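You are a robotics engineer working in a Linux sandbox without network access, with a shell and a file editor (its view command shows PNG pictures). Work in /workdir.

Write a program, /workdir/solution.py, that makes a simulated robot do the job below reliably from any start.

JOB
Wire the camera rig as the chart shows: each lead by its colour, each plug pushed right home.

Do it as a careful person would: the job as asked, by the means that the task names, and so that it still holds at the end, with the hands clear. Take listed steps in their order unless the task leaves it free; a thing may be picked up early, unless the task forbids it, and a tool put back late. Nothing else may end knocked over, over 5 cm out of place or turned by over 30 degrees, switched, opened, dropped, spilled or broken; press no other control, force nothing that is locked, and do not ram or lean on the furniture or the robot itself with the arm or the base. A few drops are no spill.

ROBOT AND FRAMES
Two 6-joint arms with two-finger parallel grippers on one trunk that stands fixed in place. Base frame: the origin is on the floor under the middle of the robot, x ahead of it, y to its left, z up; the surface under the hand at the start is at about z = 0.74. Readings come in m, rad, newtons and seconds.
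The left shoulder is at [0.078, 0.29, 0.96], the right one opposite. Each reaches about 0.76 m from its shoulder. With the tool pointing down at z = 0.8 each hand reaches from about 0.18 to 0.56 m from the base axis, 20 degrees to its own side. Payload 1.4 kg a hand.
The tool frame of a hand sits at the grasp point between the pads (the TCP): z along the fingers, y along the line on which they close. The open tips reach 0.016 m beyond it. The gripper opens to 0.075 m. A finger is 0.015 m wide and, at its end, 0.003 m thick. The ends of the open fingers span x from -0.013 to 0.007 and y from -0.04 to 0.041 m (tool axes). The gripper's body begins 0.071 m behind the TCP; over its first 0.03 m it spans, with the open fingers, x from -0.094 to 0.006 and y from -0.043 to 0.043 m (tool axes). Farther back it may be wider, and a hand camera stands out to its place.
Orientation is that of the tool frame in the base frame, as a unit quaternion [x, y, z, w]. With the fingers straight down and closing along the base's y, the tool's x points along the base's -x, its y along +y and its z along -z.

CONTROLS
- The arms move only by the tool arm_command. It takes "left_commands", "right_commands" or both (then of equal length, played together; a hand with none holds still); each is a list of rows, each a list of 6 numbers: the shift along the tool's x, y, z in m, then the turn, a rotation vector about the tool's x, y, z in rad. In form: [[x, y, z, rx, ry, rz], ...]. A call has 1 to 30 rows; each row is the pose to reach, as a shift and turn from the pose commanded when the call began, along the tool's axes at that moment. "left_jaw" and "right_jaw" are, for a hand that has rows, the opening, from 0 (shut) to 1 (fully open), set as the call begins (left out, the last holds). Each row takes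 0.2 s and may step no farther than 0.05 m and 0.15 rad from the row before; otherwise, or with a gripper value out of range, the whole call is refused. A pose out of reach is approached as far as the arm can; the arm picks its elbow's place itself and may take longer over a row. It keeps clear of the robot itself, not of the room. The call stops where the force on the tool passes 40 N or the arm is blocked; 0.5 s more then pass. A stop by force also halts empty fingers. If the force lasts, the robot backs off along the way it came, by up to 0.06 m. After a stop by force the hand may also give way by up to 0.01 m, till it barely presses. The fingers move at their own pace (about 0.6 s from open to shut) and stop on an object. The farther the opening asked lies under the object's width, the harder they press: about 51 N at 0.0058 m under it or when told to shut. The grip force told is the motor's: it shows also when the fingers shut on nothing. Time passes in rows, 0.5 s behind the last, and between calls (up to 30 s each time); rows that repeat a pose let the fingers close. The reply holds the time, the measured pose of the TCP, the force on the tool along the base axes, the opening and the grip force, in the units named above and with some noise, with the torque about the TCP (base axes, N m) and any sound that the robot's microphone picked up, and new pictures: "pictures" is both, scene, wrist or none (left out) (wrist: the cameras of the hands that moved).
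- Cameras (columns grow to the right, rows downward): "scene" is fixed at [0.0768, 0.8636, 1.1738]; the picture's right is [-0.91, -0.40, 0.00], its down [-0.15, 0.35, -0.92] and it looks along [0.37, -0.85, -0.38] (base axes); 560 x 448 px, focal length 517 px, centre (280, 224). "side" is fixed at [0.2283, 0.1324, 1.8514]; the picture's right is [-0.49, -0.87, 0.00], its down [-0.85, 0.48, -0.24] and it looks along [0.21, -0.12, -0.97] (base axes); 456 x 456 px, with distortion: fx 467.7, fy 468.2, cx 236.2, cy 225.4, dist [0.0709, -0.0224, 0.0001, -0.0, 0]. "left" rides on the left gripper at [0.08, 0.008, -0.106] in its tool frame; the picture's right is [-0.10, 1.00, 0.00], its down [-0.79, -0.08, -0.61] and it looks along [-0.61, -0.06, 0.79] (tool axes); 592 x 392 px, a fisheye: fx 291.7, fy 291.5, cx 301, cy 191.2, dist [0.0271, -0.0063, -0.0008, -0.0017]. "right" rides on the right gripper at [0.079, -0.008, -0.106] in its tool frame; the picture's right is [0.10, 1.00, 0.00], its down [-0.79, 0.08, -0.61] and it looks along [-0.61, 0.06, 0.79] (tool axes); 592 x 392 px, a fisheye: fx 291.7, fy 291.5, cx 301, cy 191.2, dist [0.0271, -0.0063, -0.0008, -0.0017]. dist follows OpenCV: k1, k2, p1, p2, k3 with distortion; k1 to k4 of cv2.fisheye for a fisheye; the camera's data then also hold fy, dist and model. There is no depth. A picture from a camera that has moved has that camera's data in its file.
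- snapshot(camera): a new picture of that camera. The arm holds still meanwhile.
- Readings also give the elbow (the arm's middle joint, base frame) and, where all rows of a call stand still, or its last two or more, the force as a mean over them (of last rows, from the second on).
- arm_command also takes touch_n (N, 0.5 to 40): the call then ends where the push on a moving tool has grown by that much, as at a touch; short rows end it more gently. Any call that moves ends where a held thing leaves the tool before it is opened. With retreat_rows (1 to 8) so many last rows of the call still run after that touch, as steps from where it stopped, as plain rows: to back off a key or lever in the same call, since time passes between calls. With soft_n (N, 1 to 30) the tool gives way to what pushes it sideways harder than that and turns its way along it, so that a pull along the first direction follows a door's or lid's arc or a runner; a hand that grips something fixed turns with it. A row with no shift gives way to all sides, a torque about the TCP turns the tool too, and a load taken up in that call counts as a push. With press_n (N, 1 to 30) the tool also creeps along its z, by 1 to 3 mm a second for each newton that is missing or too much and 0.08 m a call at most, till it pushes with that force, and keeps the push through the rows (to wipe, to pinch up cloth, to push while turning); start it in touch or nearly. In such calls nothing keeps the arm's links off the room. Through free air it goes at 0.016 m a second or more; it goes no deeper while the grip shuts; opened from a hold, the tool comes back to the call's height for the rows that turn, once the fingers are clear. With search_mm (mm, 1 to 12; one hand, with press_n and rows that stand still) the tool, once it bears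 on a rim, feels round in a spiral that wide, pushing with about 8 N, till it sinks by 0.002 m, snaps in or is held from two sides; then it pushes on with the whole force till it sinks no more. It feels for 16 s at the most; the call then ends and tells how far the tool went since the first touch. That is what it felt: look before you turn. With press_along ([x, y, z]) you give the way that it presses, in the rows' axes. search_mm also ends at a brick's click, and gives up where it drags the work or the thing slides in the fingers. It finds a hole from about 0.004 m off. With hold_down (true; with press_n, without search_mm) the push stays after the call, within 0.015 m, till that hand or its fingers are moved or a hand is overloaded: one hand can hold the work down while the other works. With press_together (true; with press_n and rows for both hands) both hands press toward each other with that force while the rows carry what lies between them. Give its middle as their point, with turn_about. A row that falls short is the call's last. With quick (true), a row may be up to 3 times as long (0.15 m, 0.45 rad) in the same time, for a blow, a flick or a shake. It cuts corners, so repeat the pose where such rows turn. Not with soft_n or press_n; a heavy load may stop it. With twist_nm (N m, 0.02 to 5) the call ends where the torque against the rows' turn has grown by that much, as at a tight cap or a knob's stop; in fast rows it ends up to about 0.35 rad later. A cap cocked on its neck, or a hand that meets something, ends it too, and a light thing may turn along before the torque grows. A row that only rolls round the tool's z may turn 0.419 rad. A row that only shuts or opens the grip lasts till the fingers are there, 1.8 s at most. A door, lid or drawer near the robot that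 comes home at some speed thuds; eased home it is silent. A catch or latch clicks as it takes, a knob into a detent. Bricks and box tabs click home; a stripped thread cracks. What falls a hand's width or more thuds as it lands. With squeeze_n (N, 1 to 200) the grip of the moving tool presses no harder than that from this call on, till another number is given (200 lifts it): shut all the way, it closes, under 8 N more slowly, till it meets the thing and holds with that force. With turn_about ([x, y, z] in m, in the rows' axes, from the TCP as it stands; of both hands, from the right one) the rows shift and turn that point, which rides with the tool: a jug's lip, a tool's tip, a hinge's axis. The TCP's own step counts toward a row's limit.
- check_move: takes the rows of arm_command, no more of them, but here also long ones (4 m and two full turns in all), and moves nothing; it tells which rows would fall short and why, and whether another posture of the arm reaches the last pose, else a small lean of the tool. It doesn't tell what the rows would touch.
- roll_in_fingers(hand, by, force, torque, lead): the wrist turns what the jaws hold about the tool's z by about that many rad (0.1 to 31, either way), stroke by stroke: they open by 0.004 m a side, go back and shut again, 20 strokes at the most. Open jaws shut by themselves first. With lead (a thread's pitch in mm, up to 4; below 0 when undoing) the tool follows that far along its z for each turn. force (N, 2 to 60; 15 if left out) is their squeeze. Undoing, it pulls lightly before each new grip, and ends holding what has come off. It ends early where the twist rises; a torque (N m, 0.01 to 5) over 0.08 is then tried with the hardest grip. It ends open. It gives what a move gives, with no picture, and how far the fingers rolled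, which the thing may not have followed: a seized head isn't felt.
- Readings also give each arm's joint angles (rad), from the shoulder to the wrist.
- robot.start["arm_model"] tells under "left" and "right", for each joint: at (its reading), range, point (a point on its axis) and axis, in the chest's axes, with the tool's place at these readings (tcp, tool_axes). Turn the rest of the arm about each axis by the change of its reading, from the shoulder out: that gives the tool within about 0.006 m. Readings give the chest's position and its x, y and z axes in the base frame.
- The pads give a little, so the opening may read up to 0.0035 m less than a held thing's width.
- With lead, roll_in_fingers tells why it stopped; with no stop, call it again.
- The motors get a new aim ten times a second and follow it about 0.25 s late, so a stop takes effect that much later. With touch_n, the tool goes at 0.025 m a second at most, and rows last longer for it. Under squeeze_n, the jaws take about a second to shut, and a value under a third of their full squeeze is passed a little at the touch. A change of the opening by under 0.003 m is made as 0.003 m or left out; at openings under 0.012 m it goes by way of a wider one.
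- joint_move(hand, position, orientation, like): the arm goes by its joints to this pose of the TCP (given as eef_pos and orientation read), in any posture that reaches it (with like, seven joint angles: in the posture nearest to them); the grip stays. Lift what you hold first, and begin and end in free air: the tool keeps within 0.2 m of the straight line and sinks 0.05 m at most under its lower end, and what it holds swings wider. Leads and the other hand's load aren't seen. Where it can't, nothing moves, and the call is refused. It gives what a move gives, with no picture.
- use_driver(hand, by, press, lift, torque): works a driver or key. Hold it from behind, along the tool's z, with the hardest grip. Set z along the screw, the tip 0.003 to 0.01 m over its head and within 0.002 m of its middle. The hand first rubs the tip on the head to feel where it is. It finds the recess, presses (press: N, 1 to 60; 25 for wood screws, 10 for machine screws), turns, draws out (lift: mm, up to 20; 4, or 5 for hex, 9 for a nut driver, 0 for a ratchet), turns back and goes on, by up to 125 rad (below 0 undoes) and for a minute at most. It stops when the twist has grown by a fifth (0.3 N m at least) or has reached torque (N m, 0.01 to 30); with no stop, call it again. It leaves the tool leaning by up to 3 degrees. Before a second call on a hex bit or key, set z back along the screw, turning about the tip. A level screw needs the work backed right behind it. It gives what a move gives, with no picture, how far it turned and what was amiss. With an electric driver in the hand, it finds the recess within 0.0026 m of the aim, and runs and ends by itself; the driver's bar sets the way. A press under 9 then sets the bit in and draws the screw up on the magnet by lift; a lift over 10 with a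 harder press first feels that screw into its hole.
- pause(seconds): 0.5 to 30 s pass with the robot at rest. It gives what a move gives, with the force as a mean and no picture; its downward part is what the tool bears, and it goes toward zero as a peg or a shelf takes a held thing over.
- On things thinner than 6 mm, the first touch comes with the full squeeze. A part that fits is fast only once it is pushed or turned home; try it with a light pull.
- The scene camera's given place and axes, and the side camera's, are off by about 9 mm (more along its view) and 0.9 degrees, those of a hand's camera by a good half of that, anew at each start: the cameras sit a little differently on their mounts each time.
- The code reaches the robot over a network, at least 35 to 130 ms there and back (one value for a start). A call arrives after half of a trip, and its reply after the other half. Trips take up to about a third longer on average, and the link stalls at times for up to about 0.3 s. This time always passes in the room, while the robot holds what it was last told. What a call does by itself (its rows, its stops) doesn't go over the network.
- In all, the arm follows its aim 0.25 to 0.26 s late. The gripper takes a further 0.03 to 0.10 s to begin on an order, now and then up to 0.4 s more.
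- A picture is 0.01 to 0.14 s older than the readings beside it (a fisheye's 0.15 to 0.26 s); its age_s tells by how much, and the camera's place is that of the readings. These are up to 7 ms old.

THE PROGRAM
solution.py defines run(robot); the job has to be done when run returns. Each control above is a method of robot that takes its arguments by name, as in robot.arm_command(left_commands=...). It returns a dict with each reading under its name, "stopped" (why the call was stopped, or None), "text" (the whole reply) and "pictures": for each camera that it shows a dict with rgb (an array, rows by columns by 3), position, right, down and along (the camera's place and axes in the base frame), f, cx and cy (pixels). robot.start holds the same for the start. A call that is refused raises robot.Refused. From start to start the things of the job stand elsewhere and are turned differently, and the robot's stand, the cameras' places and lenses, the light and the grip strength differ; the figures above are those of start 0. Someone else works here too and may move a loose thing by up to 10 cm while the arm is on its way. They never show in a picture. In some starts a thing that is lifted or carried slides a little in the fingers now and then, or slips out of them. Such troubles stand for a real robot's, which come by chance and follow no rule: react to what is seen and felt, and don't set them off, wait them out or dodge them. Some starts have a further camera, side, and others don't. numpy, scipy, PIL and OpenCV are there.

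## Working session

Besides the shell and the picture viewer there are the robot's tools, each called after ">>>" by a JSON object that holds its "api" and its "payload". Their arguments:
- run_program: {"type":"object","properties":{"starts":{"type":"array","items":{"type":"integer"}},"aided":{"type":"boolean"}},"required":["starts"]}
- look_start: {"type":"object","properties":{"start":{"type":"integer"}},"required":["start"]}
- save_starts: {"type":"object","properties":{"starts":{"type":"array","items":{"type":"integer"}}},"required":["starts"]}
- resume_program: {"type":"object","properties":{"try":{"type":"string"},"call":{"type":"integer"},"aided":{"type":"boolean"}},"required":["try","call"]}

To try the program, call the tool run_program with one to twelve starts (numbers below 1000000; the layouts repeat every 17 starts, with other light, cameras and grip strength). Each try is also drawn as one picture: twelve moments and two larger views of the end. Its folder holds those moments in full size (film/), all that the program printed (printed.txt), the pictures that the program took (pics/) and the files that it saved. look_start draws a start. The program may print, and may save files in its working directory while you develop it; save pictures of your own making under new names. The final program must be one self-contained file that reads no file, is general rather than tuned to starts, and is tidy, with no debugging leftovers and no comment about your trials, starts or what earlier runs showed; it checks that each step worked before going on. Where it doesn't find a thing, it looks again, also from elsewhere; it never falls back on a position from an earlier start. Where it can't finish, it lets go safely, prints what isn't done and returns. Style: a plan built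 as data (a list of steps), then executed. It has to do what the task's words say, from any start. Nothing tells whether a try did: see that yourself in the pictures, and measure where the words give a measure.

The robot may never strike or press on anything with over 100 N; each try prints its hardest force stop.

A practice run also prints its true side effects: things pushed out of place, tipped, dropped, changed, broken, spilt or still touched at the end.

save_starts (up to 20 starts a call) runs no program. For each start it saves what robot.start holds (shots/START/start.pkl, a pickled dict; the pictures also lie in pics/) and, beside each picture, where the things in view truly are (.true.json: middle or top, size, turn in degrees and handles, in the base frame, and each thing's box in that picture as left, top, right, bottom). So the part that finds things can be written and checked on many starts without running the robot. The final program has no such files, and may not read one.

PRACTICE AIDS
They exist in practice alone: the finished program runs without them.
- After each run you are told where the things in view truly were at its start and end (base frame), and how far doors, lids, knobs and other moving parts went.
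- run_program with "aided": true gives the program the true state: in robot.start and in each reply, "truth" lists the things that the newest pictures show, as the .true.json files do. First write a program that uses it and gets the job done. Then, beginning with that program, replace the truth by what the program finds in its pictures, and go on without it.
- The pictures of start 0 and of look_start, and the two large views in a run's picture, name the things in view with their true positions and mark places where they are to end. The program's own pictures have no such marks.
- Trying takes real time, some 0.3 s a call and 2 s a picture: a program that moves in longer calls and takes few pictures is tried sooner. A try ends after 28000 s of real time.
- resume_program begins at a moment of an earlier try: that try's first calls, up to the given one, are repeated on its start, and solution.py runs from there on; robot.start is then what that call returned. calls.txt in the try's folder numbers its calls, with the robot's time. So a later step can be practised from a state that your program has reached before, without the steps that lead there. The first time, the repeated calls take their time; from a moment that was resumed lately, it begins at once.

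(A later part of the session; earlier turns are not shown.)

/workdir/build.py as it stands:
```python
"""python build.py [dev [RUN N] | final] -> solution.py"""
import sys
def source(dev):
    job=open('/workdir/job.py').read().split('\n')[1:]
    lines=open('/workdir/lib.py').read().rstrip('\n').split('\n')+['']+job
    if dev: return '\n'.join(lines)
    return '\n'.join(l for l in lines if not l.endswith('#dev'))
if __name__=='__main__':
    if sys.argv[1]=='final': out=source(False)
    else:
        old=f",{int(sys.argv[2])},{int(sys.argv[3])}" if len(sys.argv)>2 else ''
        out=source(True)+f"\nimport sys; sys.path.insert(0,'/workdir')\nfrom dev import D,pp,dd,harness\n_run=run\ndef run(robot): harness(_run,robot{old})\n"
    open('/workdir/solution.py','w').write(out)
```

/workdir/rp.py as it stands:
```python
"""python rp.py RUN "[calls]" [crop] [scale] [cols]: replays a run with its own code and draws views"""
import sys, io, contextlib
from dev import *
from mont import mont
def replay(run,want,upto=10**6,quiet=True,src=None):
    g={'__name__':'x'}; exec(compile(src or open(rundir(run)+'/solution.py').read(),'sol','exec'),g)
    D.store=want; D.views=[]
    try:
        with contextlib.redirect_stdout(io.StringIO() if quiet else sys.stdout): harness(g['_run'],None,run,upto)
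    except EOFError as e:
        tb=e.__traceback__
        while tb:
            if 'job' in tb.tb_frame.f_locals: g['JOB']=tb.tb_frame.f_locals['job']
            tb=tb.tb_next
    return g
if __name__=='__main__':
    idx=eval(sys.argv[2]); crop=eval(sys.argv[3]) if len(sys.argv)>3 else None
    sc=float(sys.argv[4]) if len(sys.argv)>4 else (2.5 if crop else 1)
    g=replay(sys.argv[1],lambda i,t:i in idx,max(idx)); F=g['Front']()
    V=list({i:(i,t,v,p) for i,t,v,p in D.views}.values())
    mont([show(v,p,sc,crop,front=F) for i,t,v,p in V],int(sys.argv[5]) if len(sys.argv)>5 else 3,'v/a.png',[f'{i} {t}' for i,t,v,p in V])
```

View /workdir/v/a.png

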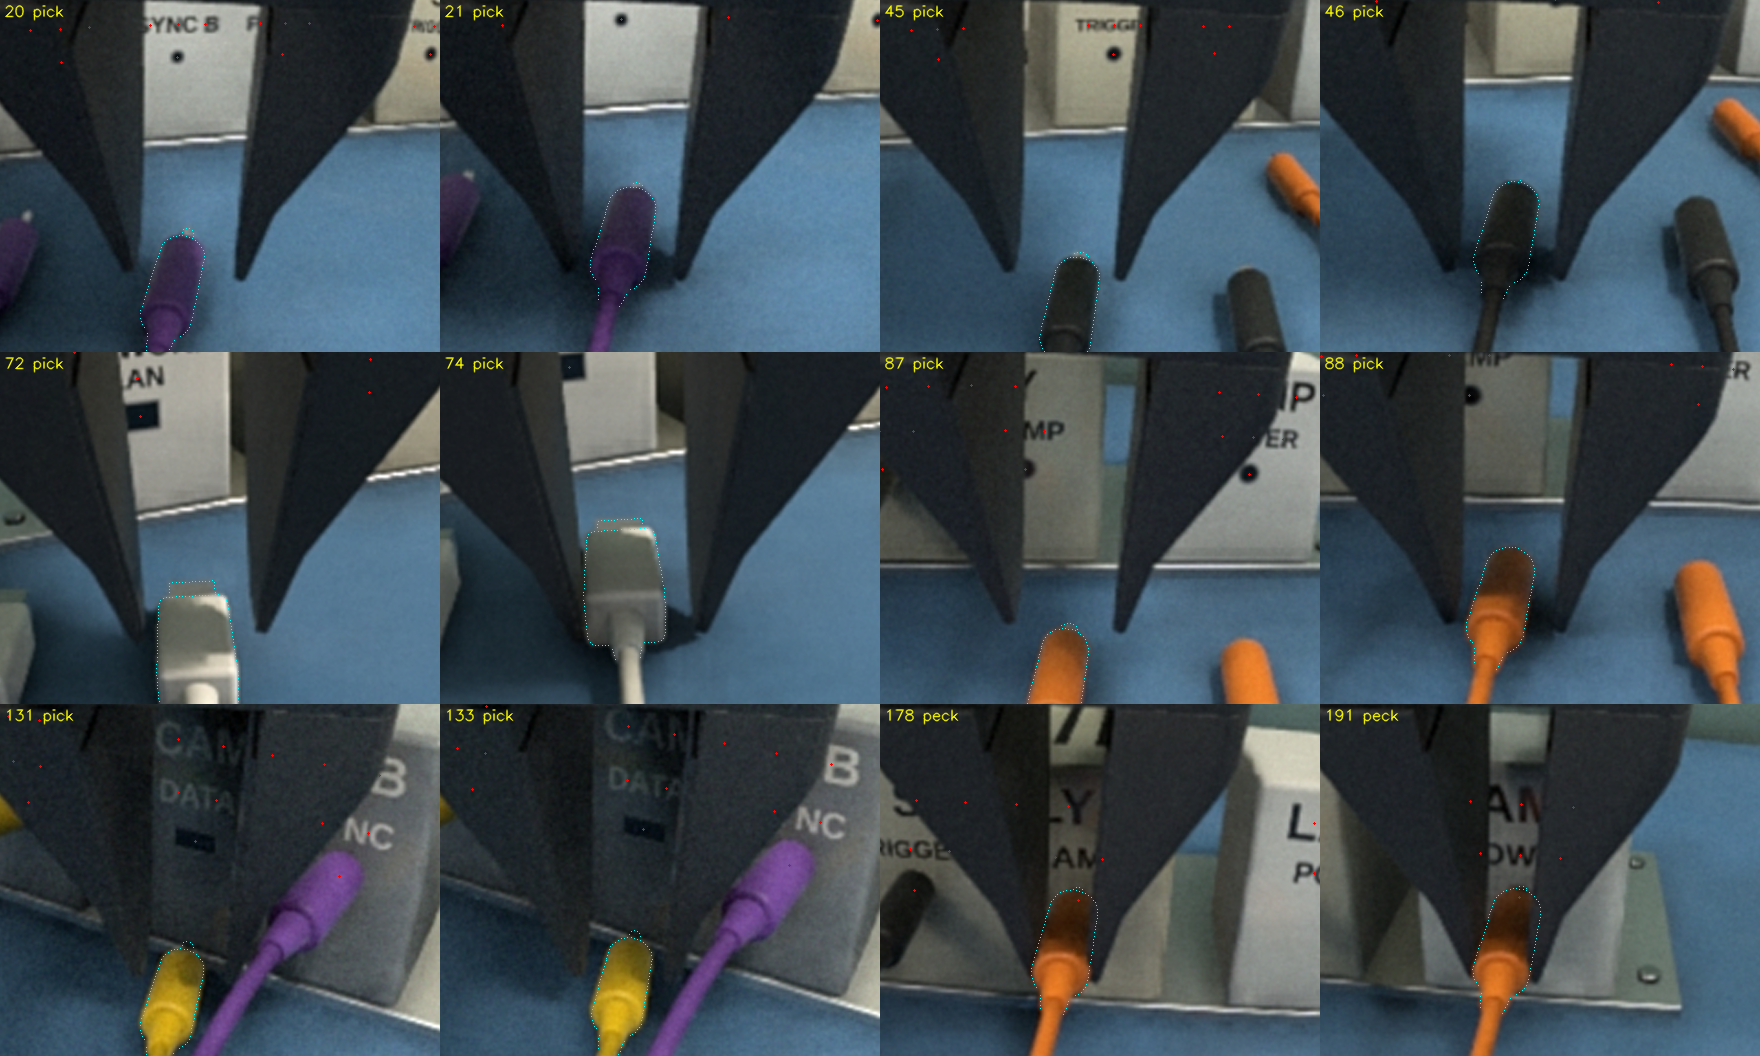

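```bash
cd /workdir && wc -l lib.py job.py build.py dev.py rp.py && cat lib.py
```

```text
  790 lib.py
  354 job.py
   13 build.py
   67 dev.py
   21 rp.py
 1245 total
"""Wires the camera rig: seven leads, fourteen plugs.

Everything is worked out in the rig's frame: the origin lies in the middle of the
devices' fronts at socket height, x points into the fronts, y to the left, z up.
"""
import itertools

import cv2
import numpy as np
from scipy.ndimage import gaussian_filter1d
from scipy.spatial.transform import Rotation

MM = 0.001
DEG = np.pi / 180

# ------------------------------------------------------------------ geometry


def rotation(vector):
    return cv2.Rodrigues(np.asarray(vector, float))[0]


def skew(v):
    return np.array([[0, -v[2], v[1]], [v[2], 0, -v[0]], [-v[1], v[0], 0]])


class Pose:
    """A rigid frame: origin p and axes R (as columns)."""

    def __init__(self, p=(0, 0, 0), R=np.eye(3)):
        self.p, self.R = np.array(p, float), R

    def __matmul__(self, other):
        if isinstance(other, Pose):
            return Pose(self.p + self.R @ other.p, self.R @ other.R)
        return np.asarray(other) @ self.R.T + self.p

    def inv(self):
        return Pose(-self.R.T @ self.p, self.R.T)

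    def nudged(self, step):
        """Shifted by step[:3] and turned about its own origin by step[3:]."""
        return Pose(self.p + step[:3], rotation(step[3:]) @ self.R)

    def shifted(self, x=0.0, y=0.0, z=0.0):
        return Pose(self.p + (x, y, z), self.R)

    def minus(self, other):
        return np.r_[self.p - other.p, Rotation.from_matrix(self.R @ other.R.T).as_rotvec()]

    @property
    def yaw(self):
        return np.arctan2(-self.R[0, 1], self.R[1, 1])


def flat_pose(p, yaw=0.0):
    return Pose(p, rotation((0, 0, yaw)))


def tool_pose(p, yaw=0.0, tilt=0.0):
    """Fingers down and leaning forward by tilt, closing across the heading yaw."""
    return Pose(p, rotation((0, 0, yaw)) @ rotation((0, -tilt, 0)) @ np.diag([-1.0, 1.0, -1.0]))


class Lens:
    """The fisheye of a hand camera; points are in the camera's own axes."""

    def __init__(self, picture):
        self.f = np.array([picture["f"], picture.get("fy", picture["f"])])
        self.centre = np.array([picture["cx"], picture["cy"]])
        self.k = np.asarray(picture["dist"], float)

    def pixels(self, q):
        r = np.hypot(q[..., 0], q[..., 1]) + 1e-12
        t = np.arctan2(r, q[..., 2])
        s, k = t * t, self.k
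        bent = t * (1 + s * (k[0] + s * (k[1] + s * (k[2] + s * k[3]))))
        return q[..., :2] * (bent / r)[..., None] * self.f + self.centre

    def slopes(self, q):
        """How the pixels change with the points: n x 2 x 3."""
        here = self.pixels(q)
        return np.stack([(self.pixels(q + d) - here) / 1e-6 for d in np.eye(3) * 1e-6], -1)

    def motion_slopes(self, camera, points, pivot):
        """How the pixels of points change as they shift and turn about pivot: n x 2 x 6."""
        shift = self.slopes(camera.inv() @ points) @ camera.R.T
        return np.concatenate([shift, np.cross((points - pivot)[:, None], shift)], -1)


def sample(image, uv, mode=cv2.INTER_CUBIC):
    uv = np.asarray(uv, np.float32)
    if uv.ndim == 2:
        return cv2.remap(image, uv[:, None], None, mode)[:, 0]
    return cv2.remap(image, uv, None, mode)


def find_edges(image, uv, normals, reach):
    """Offset along each normal of the steepest fall of the image, and its strength.

    In an image of several channels any change counts as a fall.
    """
    t = np.arange(-reach - 2, reach + 2.01, 0.25)
    line = uv[:, None] + t[None, :, None] * normals[:, None]
    side = 0.7 * normals[:, None, ::-1] * [1, -1]
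    profile = sum(sample(image, line + k * side) for k in (-1, 0, 1)) / 3
    fall = -4 * gaussian_filter1d(profile, 2.0, axis=1, order=1)
    if fall.ndim == 3:
        fall = np.linalg.norm(fall, axis=2)
    i, rows = fall[:, 8:-8].argmax(1) + 8, np.arange(len(uv))
    a, b, c = fall[rows, i - 1], fall[rows, i], fall[rows, i + 1]
    offset = t[i] + 0.25 * np.clip(0.5 * (a - c) / np.minimum(a + c - 2 * b, -1e-6), -1, 1)
    return offset, np.where((i > 8) & (i < len(t) - 9), b, 0)


# ------------------------------------------------------------------- the rig

TABLE_Z = -41.8 * MM

# name: kind, y in mm, width of its lettering in mm
SOCKETS = {
    "NETWORK/LAN": ("lan", 386.5, 18.0),
    "RECORDER/LAN": ("lan", 296.5, 18.0),
    "RECORDER/CAM A": ("usb", 246.5, 28.45),
    "RECORDER/CAM B": ("usb", 196.5, 28.45),
    "CAMERA A/DATA": ("usb", 122.5, 23.5),
    "CAMERA A/SYNC": ("jack", 80.5, 24.2),
    "CAMERA B/DATA": ("usb", 17.5, 23.5),
    "CAMERA B/SYNC": ("jack", -24.5, 24.2),
    "TRIGGER/SYNC A": ("jack", -96.5, 32.8),
    "TRIGGER/SYNC B": ("jack", -141.5, 32.8),
    "TRIGGER/POWER": ("dc", -186.5, 32.7),
    "SUPPLY/TRIGGER": ("dc", -262.5, 34.7),
    "SUPPLY/LAMP": ("dc", -310.5, 25.4),
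    "LAMP/POWER": ("dc", -386.5, 32.7),
}
# name: y, z, width and height of its title in mm, light (1) or dark (-1) lettering
DEVICES = {
    "NETWORK": (386.5, 23.7, 53.2, 7.8, -1),
    "RECORDER": (246.5, 27.8, 81.5, 10.5, -1),
    "CAMERA A": (101.5, 27.9, 69.2, 9.7, 1),
    "CAMERA B": (-3.5, 27.9, 68.6, 9.7, 1),
    "TRIGGER": (-141.2, 27.8, 65.2, 10.5, -1),
    "SUPPLY": (-286.5, 27.8, 55.5, 10.5, -1),
    "LAMP": (-386.5, 27.9, 40.8, 10.7, -1),
}
HOLES = {"lan": (13.3, 9.5), "usb": (13.5, 6.0), "jack": (4.8,), "dc": (6.8,)}

# letter: advance, left and right bearing, in thousandths of the type size
GLYPHS = {
    "A": (722, 25, 25), "B": (722, 67, 44), "C": (722, 41, 24), "D": (722, 67, 42),
    "E": (667, 67, 38), "G": (778, 41, 57), "I": (278, 67, 67), "K": (722, 67, 10),
    "L": (611, 67, 30), "M": (833, 67, 67), "N": (722, 67, 67), "O": (778, 41, 41),
    "P": (667, 67, 33), "R": (722, 67, 20), "S": (667, 29, 36), "T": (611, 11, 11),
    "U": (722, 60, 62), "W": (944, 0, 0), "Y": (667, 17, 17), " ": (278, 0, 0),
}
KERNING = {" A": -37, "AT": -74, "TA": -74, "LY": -92}


def lettering(text):
    """The text in bold sans capitals, cropped to its ink."""
    strip, x = np.zeros((69, 100 * len(text)), np.float32), 0
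    for i, letter in enumerate(text):
        advance, left, right = GLYPHS[letter]
        if letter != " ":
            ink = np.zeros((160, 200), np.uint8)
            cv2.putText(ink, letter, (30, 120), cv2.FONT_HERSHEY_SIMPLEX, 3.0, 255, 14, cv2.LINE_AA)
            u, v, w, h = cv2.boundingRect(ink)
            a, b = round((x + left) / 10), round((x + advance - right) / 10)
            glyph = cv2.resize(ink[v:v + h, u:u + w], (b - a, 69), interpolation=cv2.INTER_AREA)
            strip[:, a:b] = np.maximum(strip[:, a:b], glyph / 255)
        x += advance + KERNING.get(text[i:i + 2], 0)
    inked = np.flatnonzero(strip.any(0))
    return strip[:, inked[0]:inked[-1] + 1]


def summit(scores):
    """Column, row and height of the best score, or None if it lies on the border."""
    _, top, _, (x, y) = cv2.minMaxLoc(scores)
    if not (0 < x < scores.shape[1] - 1 and 0 < y < scores.shape[0] - 1):
        return None
    n = scores[y - 1:y + 2, x - 1:x + 2].astype(float)
    mixed = (n[2, 2] + n[0, 0] - n[0, 2] - n[2, 0]) / 4
    curve = np.array([[n[1, 2] + n[1, 0] - 2 * top, mixed], [mixed, n[2, 1] + n[0, 1] - 2 * top]])
    if np.linalg.det(curve) <= 0:
        return None
    slope = np.array([n[1, 2] - n[1, 0], n[2, 1] - n[0, 1]]) / 2
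    dx, dy = np.clip(-np.linalg.solve(curve, slope), -1, 1)
    return x + dx, y + dy, top


class Front:
    """A drawing of the rig's front, cut into patches that can be found in pictures."""

    CELL, LEFT, TOP = 0.5, 450.0, 54.0
    SHAPE = (200, 1800)

    def __init__(self):
        self.patches = []
        fine = np.zeros((4 * self.SHAPE[0], 4 * self.SHAPE[1]), np.float32)
        for name, (y, z, width, height, shade) in DEVICES.items():
            self._write(fine, name, y, z, width, height, shade, -0.5)
        for name, (kind, y, width) in SOCKETS.items():
            device, label = name.split("/")
            height = 5.5 if label == "TRIGGER" else 6.7
            self._write(fine, label, y + 0.1, 13.0, width, height, DEVICES[device][4], 0.0)
            self._punch(fine, y, HOLES[kind])
        self.drawing = cv2.resize(fine, self.SHAPE[::-1], interpolation=cv2.INTER_AREA)
        self.points = np.array([patch[:3] for patch in self.patches]) * MM

    def _fine_place(self, y, z):
        return (self.LEFT - y) * 4 / self.CELL + 1.5, (self.TOP - z) * 4 / self.CELL + 1.5

    def _write(self, fine, text, y, z, width, height, shade, x):
        ink = lettering(text)
        (u, v), (rows, columns) = self._fine_place(y, z), ink.shape
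        su, sv = width * 4 / self.CELL / columns, height * 4 / self.CELL / rows
        warp = np.array([[su, 0, u - su * (columns - 1) / 2], [0, sv, v - sv * (rows - 1) / 2]])
        fine += shade * cv2.warpAffine(ink, warp, fine.shape[::-1])
        n = max(1, round(width / 13))
        for j in range(n):
            self.patches.append((x, y + width * (0.5 - (j + 0.5) / n), z, width / n / 2 + 1.5, height / 2 + 2))

    def _punch(self, fine, y, size):
        u, v = self._fine_place(y, 0.0)
        u0, v0 = int(u) - 80, int(v) - 60
        du, dv = np.meshgrid(np.arange(160) + u0 - u, np.arange(120) + v0 - v)
        half = np.array(size) * 2 / self.CELL + 0.5
        if len(size) == 1:
            hole = np.clip(half[0] - np.hypot(du, dv), 0, 1)
        else:
            hole = np.clip(half[0] - abs(du), 0, 1) * np.clip(half[1] - abs(dv), 0, 1)
        fine[v0:v0 + 120, u0:u0 + 160] -= hole
        self.patches.append((0.0, y, 0.0, size[0] / 2 + 3.5, size[-1] / 2 + 3.5))

    def match(self, view, camera, reach):
        """Rig points, the pixels where they are seen and weights, searched within reach mm."""
        rows, columns = self.SHAPE
        y, z = np.meshgrid(self.LEFT - (4 * np.arange(columns // 4) + 1.5) * self.CELL,
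                           self.TOP - (4 * np.arange(rows // 4) + 1.5) * self.CELL)
        uv = view.project(np.stack([0 * y, y, z], -1) * MM, camera).astype(np.float32)
        uv = cv2.resize(uv, (columns, rows))
        flat, free = sample(view.gray, uv), sample(view.open, uv, cv2.INTER_NEAREST)
        found, r = [], int(reach / self.CELL)
        for i, (_, y, z, half_w, half_h) in enumerate(self.patches):
            u, v = round((self.LEFT - y) / self.CELL), round((self.TOP - z) / self.CELL)
            a, b = int(half_w / self.CELL), int(half_h / self.CELL)
            su, sv = np.linalg.norm(uv[v, u + 1] - uv[v, u]), np.linalg.norm(uv[v + 1, u] - uv[v, u])
            if min(su, sv) < 0.55 * self.CELL or free[v - b:v + b + 1, u - a:u + a + 1].mean() < 0.97:
                continue
            pattern = self.drawing[v - b - 8:v + b + 9, u - a - 8:u + a + 9]
            pattern = cv2.GaussianBlur(pattern, (0, 0), 0.8 / su, sigmaY=0.8 / sv)[8:-8, 8:-8]
            window = flat[v - b - r:v + b + r + 1, u - a - r:u + a + r + 1]
            peak = summit(cv2.matchTemplate(window, pattern, cv2.TM_CCOEFF_NORMED))
            if peak and peak[2] > 0.6:
                found.append((i, y - (peak[0] - r) * self.CELL, z - (peak[1] - r) * self.CELL, peak[2]))
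        found = np.array(found).reshape(-1, 4)
        seen = view.project(np.c_[0 * found[:, 0], found[:, 1:3]] * MM, camera)
        return self.points[found[:, 0].astype(int)], seen, ((found[:, 3] - 0.5) / 0.4) ** 2

    def track(self, view, expected, spread, reaches=(8, 3, 2), start=None):
        """The camera's pose, its covariance and the number of patches that agree."""
        camera, prior, noise = start or expected, np.linalg.inv(spread), 0.3
        covariance, agreeing = spread, 0
        for reach in reaches:
            points, seen, weights = self.match(view, camera, reach)
            if len(points) < 4:
                return expected, spread, 0
            for turn in range(12):
                miss = view.project(points, camera) - seen
                slopes = -view.lens.motion_slopes(camera, points, camera.p)
                tolerance = 2 * max(noise, reach * 0.6 ** turn)
                w = weights / (1 + (miss ** 2).sum(1) / tolerance ** 2) ** 2 / noise ** 2
                covariance = np.linalg.inv(np.einsum("n,nik,nil->kl", w, slopes, slopes) + prior)
                pull = np.einsum("n,nik,ni->k", w, slopes, miss) + prior @ camera.minus(expected)
                camera = camera.nudged(-covariance @ pull)
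            agreeing = int((np.linalg.norm(view.project(points, camera) - seen, axis=1) < 0.6).sum())
        return camera, covariance, agreeing

    def guesses(self, view, camera):
        """Likely poses of the rig in the frame of camera, found by the devices' titles."""
        step, found = 3 * self.CELL, []
        drawing = cv2.GaussianBlur(self.drawing, (0, 0), 2.4)[::3, ::3]
        ys, zs = np.arange(0.7, -0.7, -step * MM), np.arange(0.88, 0.69, -step * MM)
        for x, yaw in itertools.product(np.arange(0.44, 0.70, 0.015), (0.0, -0.15, 0.15)):
            wall = flat_pose((x, camera.p[1], 0), yaw)
            grid = np.stack(np.broadcast_arrays(0.0, ys[None], zs[:, None]), -1)
            flat = sample(view.gray, view.project(wall @ grid, camera))
            for y, _, width, _, _ in DEVICES.values():
                u, a = round((self.LEFT - y) / step), int((width / 2 + 5) / step)
                scores = cv2.matchTemplate(flat, drawing[12:42, u - a:u + a + 1], cv2.TM_CCOEFF_NORMED)
                _, score, _, (column, row) = cv2.minMaxLoc(scores)
                origin = (0, ys[column + a] - y * MM, zs[row] - (self.TOP - 12 * step) * MM)
                found.append((score, wall @ Pose(origin)))
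        return [pose for _, pose in sorted(found, key=lambda item: -item[0])[:8]]


# --------------------------------------------------------------- the fingers

# Outline of a finger as the hand camera sees it: x, distance from the pad, z (tool axes).
FINGER = MM * np.array([[6.5, 21.5, -46.3], [6.3, 7.5, -12.3], [6.2, 2.6, 15.7], [5.5, 0.1, 15.0],
                        [-4.4, 0.0, 14.5], [-17.6, 0.1, 0.7], [-40.3, 1.6, -24.8]])
FINGER_ROOT = MM * np.array([[-90, 0, -70], [6, 10, -68]])
PALM = MM * np.array(list(itertools.product((-94, -45, 6), (-46, 0, 46), (-69, -110))), float)


def finger_points(points, width, side):
    return (points + [0, width / 2, 0]) * [1, side, 1]


def finger_outline(width):
    """Points on both fingers' outlines and the outlines' directions there."""
    points, directions = [], []
    for side in (1, -1):
        corners = finger_points(FINGER, width, side)
        for a, b, n in zip(corners[:-1], corners[1:], (8, 8, 1, 3, 4, 8)):
            points += [a + (b - a) * (i + 1) / (n + 1) for i in range(n)]
            directions += [side * (b - a) / np.linalg.norm(b - a)] * n
    return np.array(points), np.array(directions)


def fit_mount(shots, nominal):
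    """The camera's true pose in the tool frame, from the fingers in (picture, opening) pairs."""
    mount, prior = nominal, np.diag(1 / np.repeat([5 * MM, 0.008], 3) ** 2)
< truncated lines 332-511 >
... covariance, agreeing


class Ground:
    """A view laid flat, a millimetre to the cell, at the height of the lying plugs' axes."""

    LEVEL = TABLE_Z + 6.5 * MM

    def __init__(self, view):
        self.view, eye = view, view.camera.p
        self.xs, self.ys = np.arange(-450, 39) * MM, eye[1] + np.arange(-339, 339) * MM
        grid = np.stack(np.broadcast_arrays(self.xs[None], self.ys[:, None], self.LEVEL), -1)
        uv = cv2.resize(view.project(grid[1::3, 1::3]).astype(np.float32), None, fx=3, fy=3)
        self.paint = sample(view.paint, uv, cv2.INTER_NEAREST)
        self.seen = sample(view.open, uv, cv2.INTER_NEAREST) > 0
        self.seen &= np.linalg.norm(grid - eye, axis=2) < 2.1 * (eye[2] - self.LEVEL)
        self.before_rig = grid[..., 0] < -0.011

    def cells(self, points):
        return (np.asarray(points)[..., :2] - (self.xs[0], self.ys[0])) / MM

    def shows(self, shape, pose):
        """Whether the whole of a plug that lies at pose is in view."""
        xs = np.linspace(-shape.length - shape.boot - 0.004, 0.002, 8)
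        points = pose @ np.array([(x, y, 0) for x in xs for y in (-0.009, 0.009)])
        return sample(self.seen.view(np.uint8), self.cells(points), cv2.INTER_NEAREST).mean() > 0.9

    def plugs(self, colour, shape):
        """Where plugs of a colour seem to lie: (score, pose) pairs."""
        free = self.seen & self.before_rig
        own, table = free & (self.paint == COLOURS.index(colour)), free & (self.paint == len(COLOURS))
        inside = (own - 1.0 * table - 0.15 * (free & ~own & ~table)).astype(np.float32)
        outside = own.astype(np.float32)
        mass = cv2.GaussianBlur(outside, (0, 0), 5.0) - cv2.blur(outside, (45, 45))
        found = []
        for _ in range(6):
            _, peak, _, (i, j) = cv2.minMaxLoc(mass)
            if peak < 0.3:
                break
            windows = [cv2.getRectSubPix(layer, (121, 121), (i, j)) for layer in (inside, outside)]
            spot = np.array([self.xs[i], self.ys[j], self.LEVEL])
            score, pose = max((self._match(shape, spot, yaw, windows) for yaw in np.arange(-180, 180, 10) * DEG),
                              key=lambda item: item[0])
            cv2.circle(mass, (i, j), 12, 0, -1)
            if score > 0.45:
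                found.append((score, pose))
                ends = self.cells(pose @ np.array([[0, 0, 0], [-shape.length, 0, 0]])).round().astype(int)
                cv2.line(mass, tuple(ends[0]), tuple(ends[1]), 0, 24)
        return found

    def _match(self, shape, spot, yaw, windows):
        """The best place near spot for a plug that points along yaw, and its score."""
        middle, eye = shape.lying(0, 0, yaw) @ Pose((shape.length / 2, 0, 0)), self.view.camera.p
        masks = np.zeros((2, 101, 101), np.uint8)
        for mask, part in zip(masks, shape.parts):
            rays = middle.shifted(*spot[:2]) @ part - eye
            corners = ((eye + rays * ((self.LEVEL - eye[2]) / rays[:, 2:]) - spot)[:, :2] / MM + 50) * 16
            cv2.fillConvexPoly(mask, cv2.convexHull(corners.astype(np.int32)), 1, shift=4)
        plug = masks[0] | masks[1]
        rim = np.float32(cv2.dilate(plug, np.ones((9, 9), np.uint8)) - plug)
        core = np.float32(cv2.erode(masks[0], np.ones((2, 2), np.uint8)) + 2 * (masks[1] > masks[0]))
        scores = cv2.matchTemplate(windows[0], core, cv2.TM_CCORR) - cv2.matchTemplate(windows[1], rim, cv2.TM_CCORR)
        _, score, _, (u, v) = cv2.minMaxLoc(scores / core.sum())
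        return score, middle.shifted(spot[0] + (u - 10) * MM, spot[1] + (v - 10) * MM)


# ------------------------------------------------------------------ the arms

JOINTS = [0, 1, 3, 4, 5, 6]


class Chain:
    """An arm's kinematics in the base frame."""

    def __init__(self, start, side):
        model = start["arm_model"][side]
        chest = Pose(start["chest position"], np.array(start["chest axes"], float).T)
        self.rest = np.array(model["at"])[JOINTS]
        self.limits = np.array(model["range"])[JOINTS]
        self.points = chest @ np.array(model["point"])[JOINTS]
        axes = np.array(model["axis"])[JOINTS] @ chest.R.T
        self.axes = axes / np.linalg.norm(axes, axis=1)[:, None]
        tool = chest @ Pose(model["tcp"], np.array(model["tool_axes"]).T)
        self.tool = Pose(tool.p, Rotation.from_matrix(tool.R).as_matrix())

    def forward(self, q):
        """The tool's pose and its Jacobian."""
        link, points, axes = Pose(), [], []
        for axis, point, angle in zip(self.axes, self.points, q - self.rest):
            points.append(link @ point)
            axes.append(link.R @ axis)
            turn = rotation(axis * angle)
            link = link @ Pose(point - turn @ point, turn)
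        tool = link @ self.tool
        return tool, np.vstack([np.cross(axes, tool.p - np.array(points)).T, np.transpose(axes)])

    def inverse(self, pose, q):
        """Joint angles near q that come as close to pose as the arm can."""
        for _ in range(30):
            tool, slopes = self.forward(q)
            miss = pose.minus(tool)
            if abs(miss).max() < 1e-6:
                break
            step = np.linalg.solve(slopes.T @ slopes + 1e-5 * np.eye(6), slopes.T @ miss)
            q = np.clip(q + step * min(1, 0.3 / abs(step).max()), *self.limits.T)
        return q


class Hand:
    """One arm with its camera.

    The joints' readings are off by a steady bias and by play that changes as they move;
    a Kalman filter estimates both, and the base's pose in the rig's frame, from pictures.
    """

    PLAY = np.array([2.0, 2.0, 2.0, 3.0, 2.5, 2.5]) * 1e-3
    BACKLASH = np.array([2.8, 1.1, 0.5, 0.5, 0.5, 0.5]) * 1e-3
    DRAG = np.array([3.0, 13.0, 6.5, 5.0, 4.8, 4.0]) * 1e-3
    STIFFNESS = np.array([80.0, 80.0, 80.0, 10.0, 10.0, 10.0])

    def __init__(self, robot, side, front):
        self.robot, self.side, self.front = robot, side, front
        self.sign = 1 if side == "left" else -1
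        self.chain = Chain(robot.start, side)
        self.q = self.motors = self.chain.rest
        self.state = np.zeros(12)
        self.spread = np.diag(np.r_[np.full(6, 0.035), self.PLAY, 0.03, 0.03, 0.02, 0.003, 0.003, 0.06] ** 2)
        self.base = Pose()
        self.sag, self.drag = np.zeros(6), self.DRAG + self.BACKLASH
        self.lag_spread = np.array([np.diag([0.004, 0.5 * drag]) ** 2 for drag in self.drag])
        self.load = None
        self.read(robot.start)
        self.aim, self.commanded = self.q, self.chain.forward(self.q)[0]
        picture = robot.start["pictures"][side]
        axes = Rotation.from_matrix(np.array([picture[k] for k in ("right", "down", "along")]).T)
        self.mount = self.commanded.inv() @ Pose(picture["position"], axes.as_matrix())
        self.table = TABLE_RGB

    def read(self, reply):
        self.reply = reply
        reading = Pose(reply[self.side + "_eef_pos"], Rotation.from_quat(reply[self.side + "_orientation"]).as_matrix())
        counts = np.array(reply[self.side + "_joint angles"])[JOINTS]
        tool, slopes = self.chain.forward(counts)
        weights = np.repeat([0.12 * MM, 0.0008], 3) ** -2
        normal = slopes.T @ (weights[:, None] * slopes) + np.eye(6) / 0.0006 ** 2
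        self.motors = counts + np.linalg.solve(normal, slopes.T @ (weights * reading.minus(tool)))
        q = np.clip(self.q, self.motors - self.BACKLASH, self.motors + self.BACKLASH)
        kept = np.r_[np.ones(6), np.exp(-abs(q - self.q) / 0.02 - 0.05), np.ones(6)]
        self.state = self.state * kept[:12]
        self.spread = self.spread * np.outer(kept, kept)
        self.spread[6:12, 6:12] += np.diag(self.PLAY ** 2 * (1 - kept[6:12] ** 2))
        self.spread[:6, :6] += np.eye(6) * 1e-5 * np.linalg.norm(q - self.q)
        self.q = q
        self.width = reply[self.side + "_gripper_width"]
        self.force = self.base.R @ reply.get(self.side + "_mean force", reply[self.side + "_contact_force"])

    @property
    def bias(self):
        return self.state[:6] + self.state[6:]

    @property
    def tool(self):
        """Where the fingers truly are, in the rig's frame."""
        return self.base @ self.chain.forward(self.q + self.bias)[0]

    def joints_for(self, pose, near=None):
        """Joint readings at which the fingers are at pose."""
        return self.chain.inverse(self.base.inv() @ pose, (self.q if near is None else near) + self.bias) - self.bias

    def _camera_model(self):
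        """The camera's expected pose, and how it changes with the filter's state."""
        tool, slopes = self.chain.forward(self.q + self.bias)
        camera = tool @ self.mount
        slopes[:3] -= skew(camera.p - tool.p) @ slopes[3:]
        slopes = np.vstack([self.base.R @ slopes[:3], self.base.R @ slopes[3:]])
        camera = self.base @ camera
        by_base = np.eye(6)
        by_base[:3, 3:] = -skew(camera.p - self.base.p)
        return camera, np.hstack([slopes, slopes, by_base])

    def view(self, picture):
        table = table_colour(picture["rgb"])
        self.table = self.table if table is None else table
        view = View(picture, self.mount, self.width, self.table)
        view.camera = self.tool @ self.mount
        return view

    def sight(self, view, least=6):
        """Corrects the filter by the rig's lettering in view; tells whether enough of it was found."""
        expected, slopes = self._camera_model()
        spread = slopes @ self.spread @ slopes.T
        camera, covariance, view.patches = self.front.track(view, expected, spread)
        view.sighted = view.patches >= least
        if view.sighted:
            gain = self.spread @ slopes.T @ np.linalg.inv(spread)
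            for _ in range(3):
                step = gain @ camera.minus(self._camera_model()[0])
                self.state, self.base = self.state + step[:12], self.base.nudged(step[12:])
            self.spread = self.spread - gain @ (spread - covariance) @ gain.T
        view.camera = self.tool @ self.mount
        return view.sighted

    def find_rig(self, view):
        """Looks for the rig anywhere in view; tells whether it was found."""
        loose, best = np.diag(np.repeat([0.03, 0.05], 3) ** 2), (0, None)
        for rig in self.front.guesses(view, view.camera):
            camera, _, patches = self.front.track(view, rig.inv() @ view.camera, loose, (8, 8, 4, 2))
            best = max(best, (patches, camera), key=lambda item: item[0])
        if best[0] < 16:
            return False
        self.base = Pose(best[1].p - view.camera.p)
        _, slopes = self._camera_model()
        gain = self.spread @ slopes.T @ np.linalg.inv(slopes @ self.spread @ slopes.T)
        for _ in range(5):
            step = gain @ best[1].minus(self._camera_model()[0])
            self.state, self.base = self.state + step[:12], self.base.nudged(step[12:])
        return self.sight(view)

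    def reaches(self, pose, margin=0.01):
        """Whether the arm reaches pose, with some room to spare."""
        outward = pose.p - self.base @ self.chain.points[1]
        far = pose.shifted(*(margin * outward / np.linalg.norm(outward)))
        q = self.joints_for(far, self.chain.rest)
        miss = far.minus(self.base @ self.chain.forward(q + self.bias)[0])
        return abs(miss).max() < 1e-4 and abs(q[:, None] - self.chain.limits).min() > 0.06

    def send(self, aims, jaw=None, look=False, **options):
        """Plays joint aims as rows; gives the view at their end if look is set."""
        poses, last = [], self.commanded
        longest = np.array([0.048, 0.145]) * (3 if options.get("quick") else 1)
        for aim in aims:
            span = self.chain.forward(aim)[0].minus(last)
            n = max(1, int(np.ceil((np.linalg.norm(span.reshape(2, 3), axis=1) / longest).max())))
            poses += [last.nudged(span * (i + 1) / n) for i in range(n)]
            last = poses[-1]
        if jaw is not None:
            options[self.side + "_jaw"] = float(np.clip(jaw / 0.075, 0, 1))
        self.heard, self.stopped = "", None
        while poses and not self.stopped:
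            part, poses = poses[:30], poses[30:]
            options[self.side + "_commands"] = [(self.commanded.inv() @ pose).minus(Pose()).tolist() for pose in part]
            reply = self.robot.arm_command(pictures="wrist" if look and not poses else "none", **options)
            self.read(reply)
            self.heard, self.stopped = self.heard + str(reply.get("heard", "")), reply["stopped"]
            self.aim = self.motors if self.stopped else aims[-1]
            self.commanded = self.chain.forward(self.motors)[0] if self.stopped else part[-1]
        if look:
            pictures = (self.robot.snapshot(camera=self.side) if poses else reply)["pictures"]
            return self.view(pictures[self.side])

    def lead_for(self, force, point):
        """How far the joints' aims must lead for the tool to press with force at point."""
        tool, slopes = self.chain.forward(self.q + self.bias)
        force, arm = self.base.R.T @ force, self.base.inv() @ point - tool.p
        return slopes.T @ np.r_[force, np.cross(arm, force)] / self.STIFFNESS

    def move(self, *waypoints, slow=0, press=None, hold=2, **options):
        """Goes in straight lines through poses, leading each joint by its friction.

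        The last legs, slow of them, go gently. press is a lead on the joints that is added at the end.
        """
        aims, q, last = [], self.q, self.tool
        way = travel = np.zeros(6)
        for i, pose in enumerate(waypoints):
            span, first = pose.minus(last), q
            stride = 0.005 if i >= len(waypoints) - slow else 0.035
            n = int(np.ceil(max(np.linalg.norm(span[:3]) / stride, np.linalg.norm(span[3:]) / 0.1, 1)))
            for k in range(1, n + 1):
                q, before = self.joints_for(last.nudged(span * k / n), q), q
                way = np.clip((q - before) / 5e-4, -1, 1)
                aims.append(q - self.sag + way * self.drag)
            last, travel = pose, q - first
        if press is not None:
            aims += [aims[-1] + press * share for share in (0.5, 1)]
        view = self.send(aims + aims[-1:] * hold, **options)
        if press is None and not self.stopped:
            self._learn(aims[-1] - self.q, way, abs(travel) > 0.008)
        return view

    def _learn(self, lag, way, moved):
        """Adapts the sag and friction of the joints that moved to how far they lag."""
        for j in np.flatnonzero(moved & (abs(way) == 1)):
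            slope, spread = np.array([-1.0, way[j]]), self.lag_spread[j] + np.eye(2) * 3e-4 ** 2
            gain = spread @ slope / (slope @ spread @ slope + 0.003 ** 2)
            step = gain * np.clip(lag[j] - slope @ (self.sag[j], self.drag[j]), -0.012, 0.012)
            self.sag[j], self.drag[j] = self.sag[j] + step[0], max(self.drag[j] + step[1], 0.001)
            self.lag_spread[j] = spread - np.outer(gain, slope @ spread)
```

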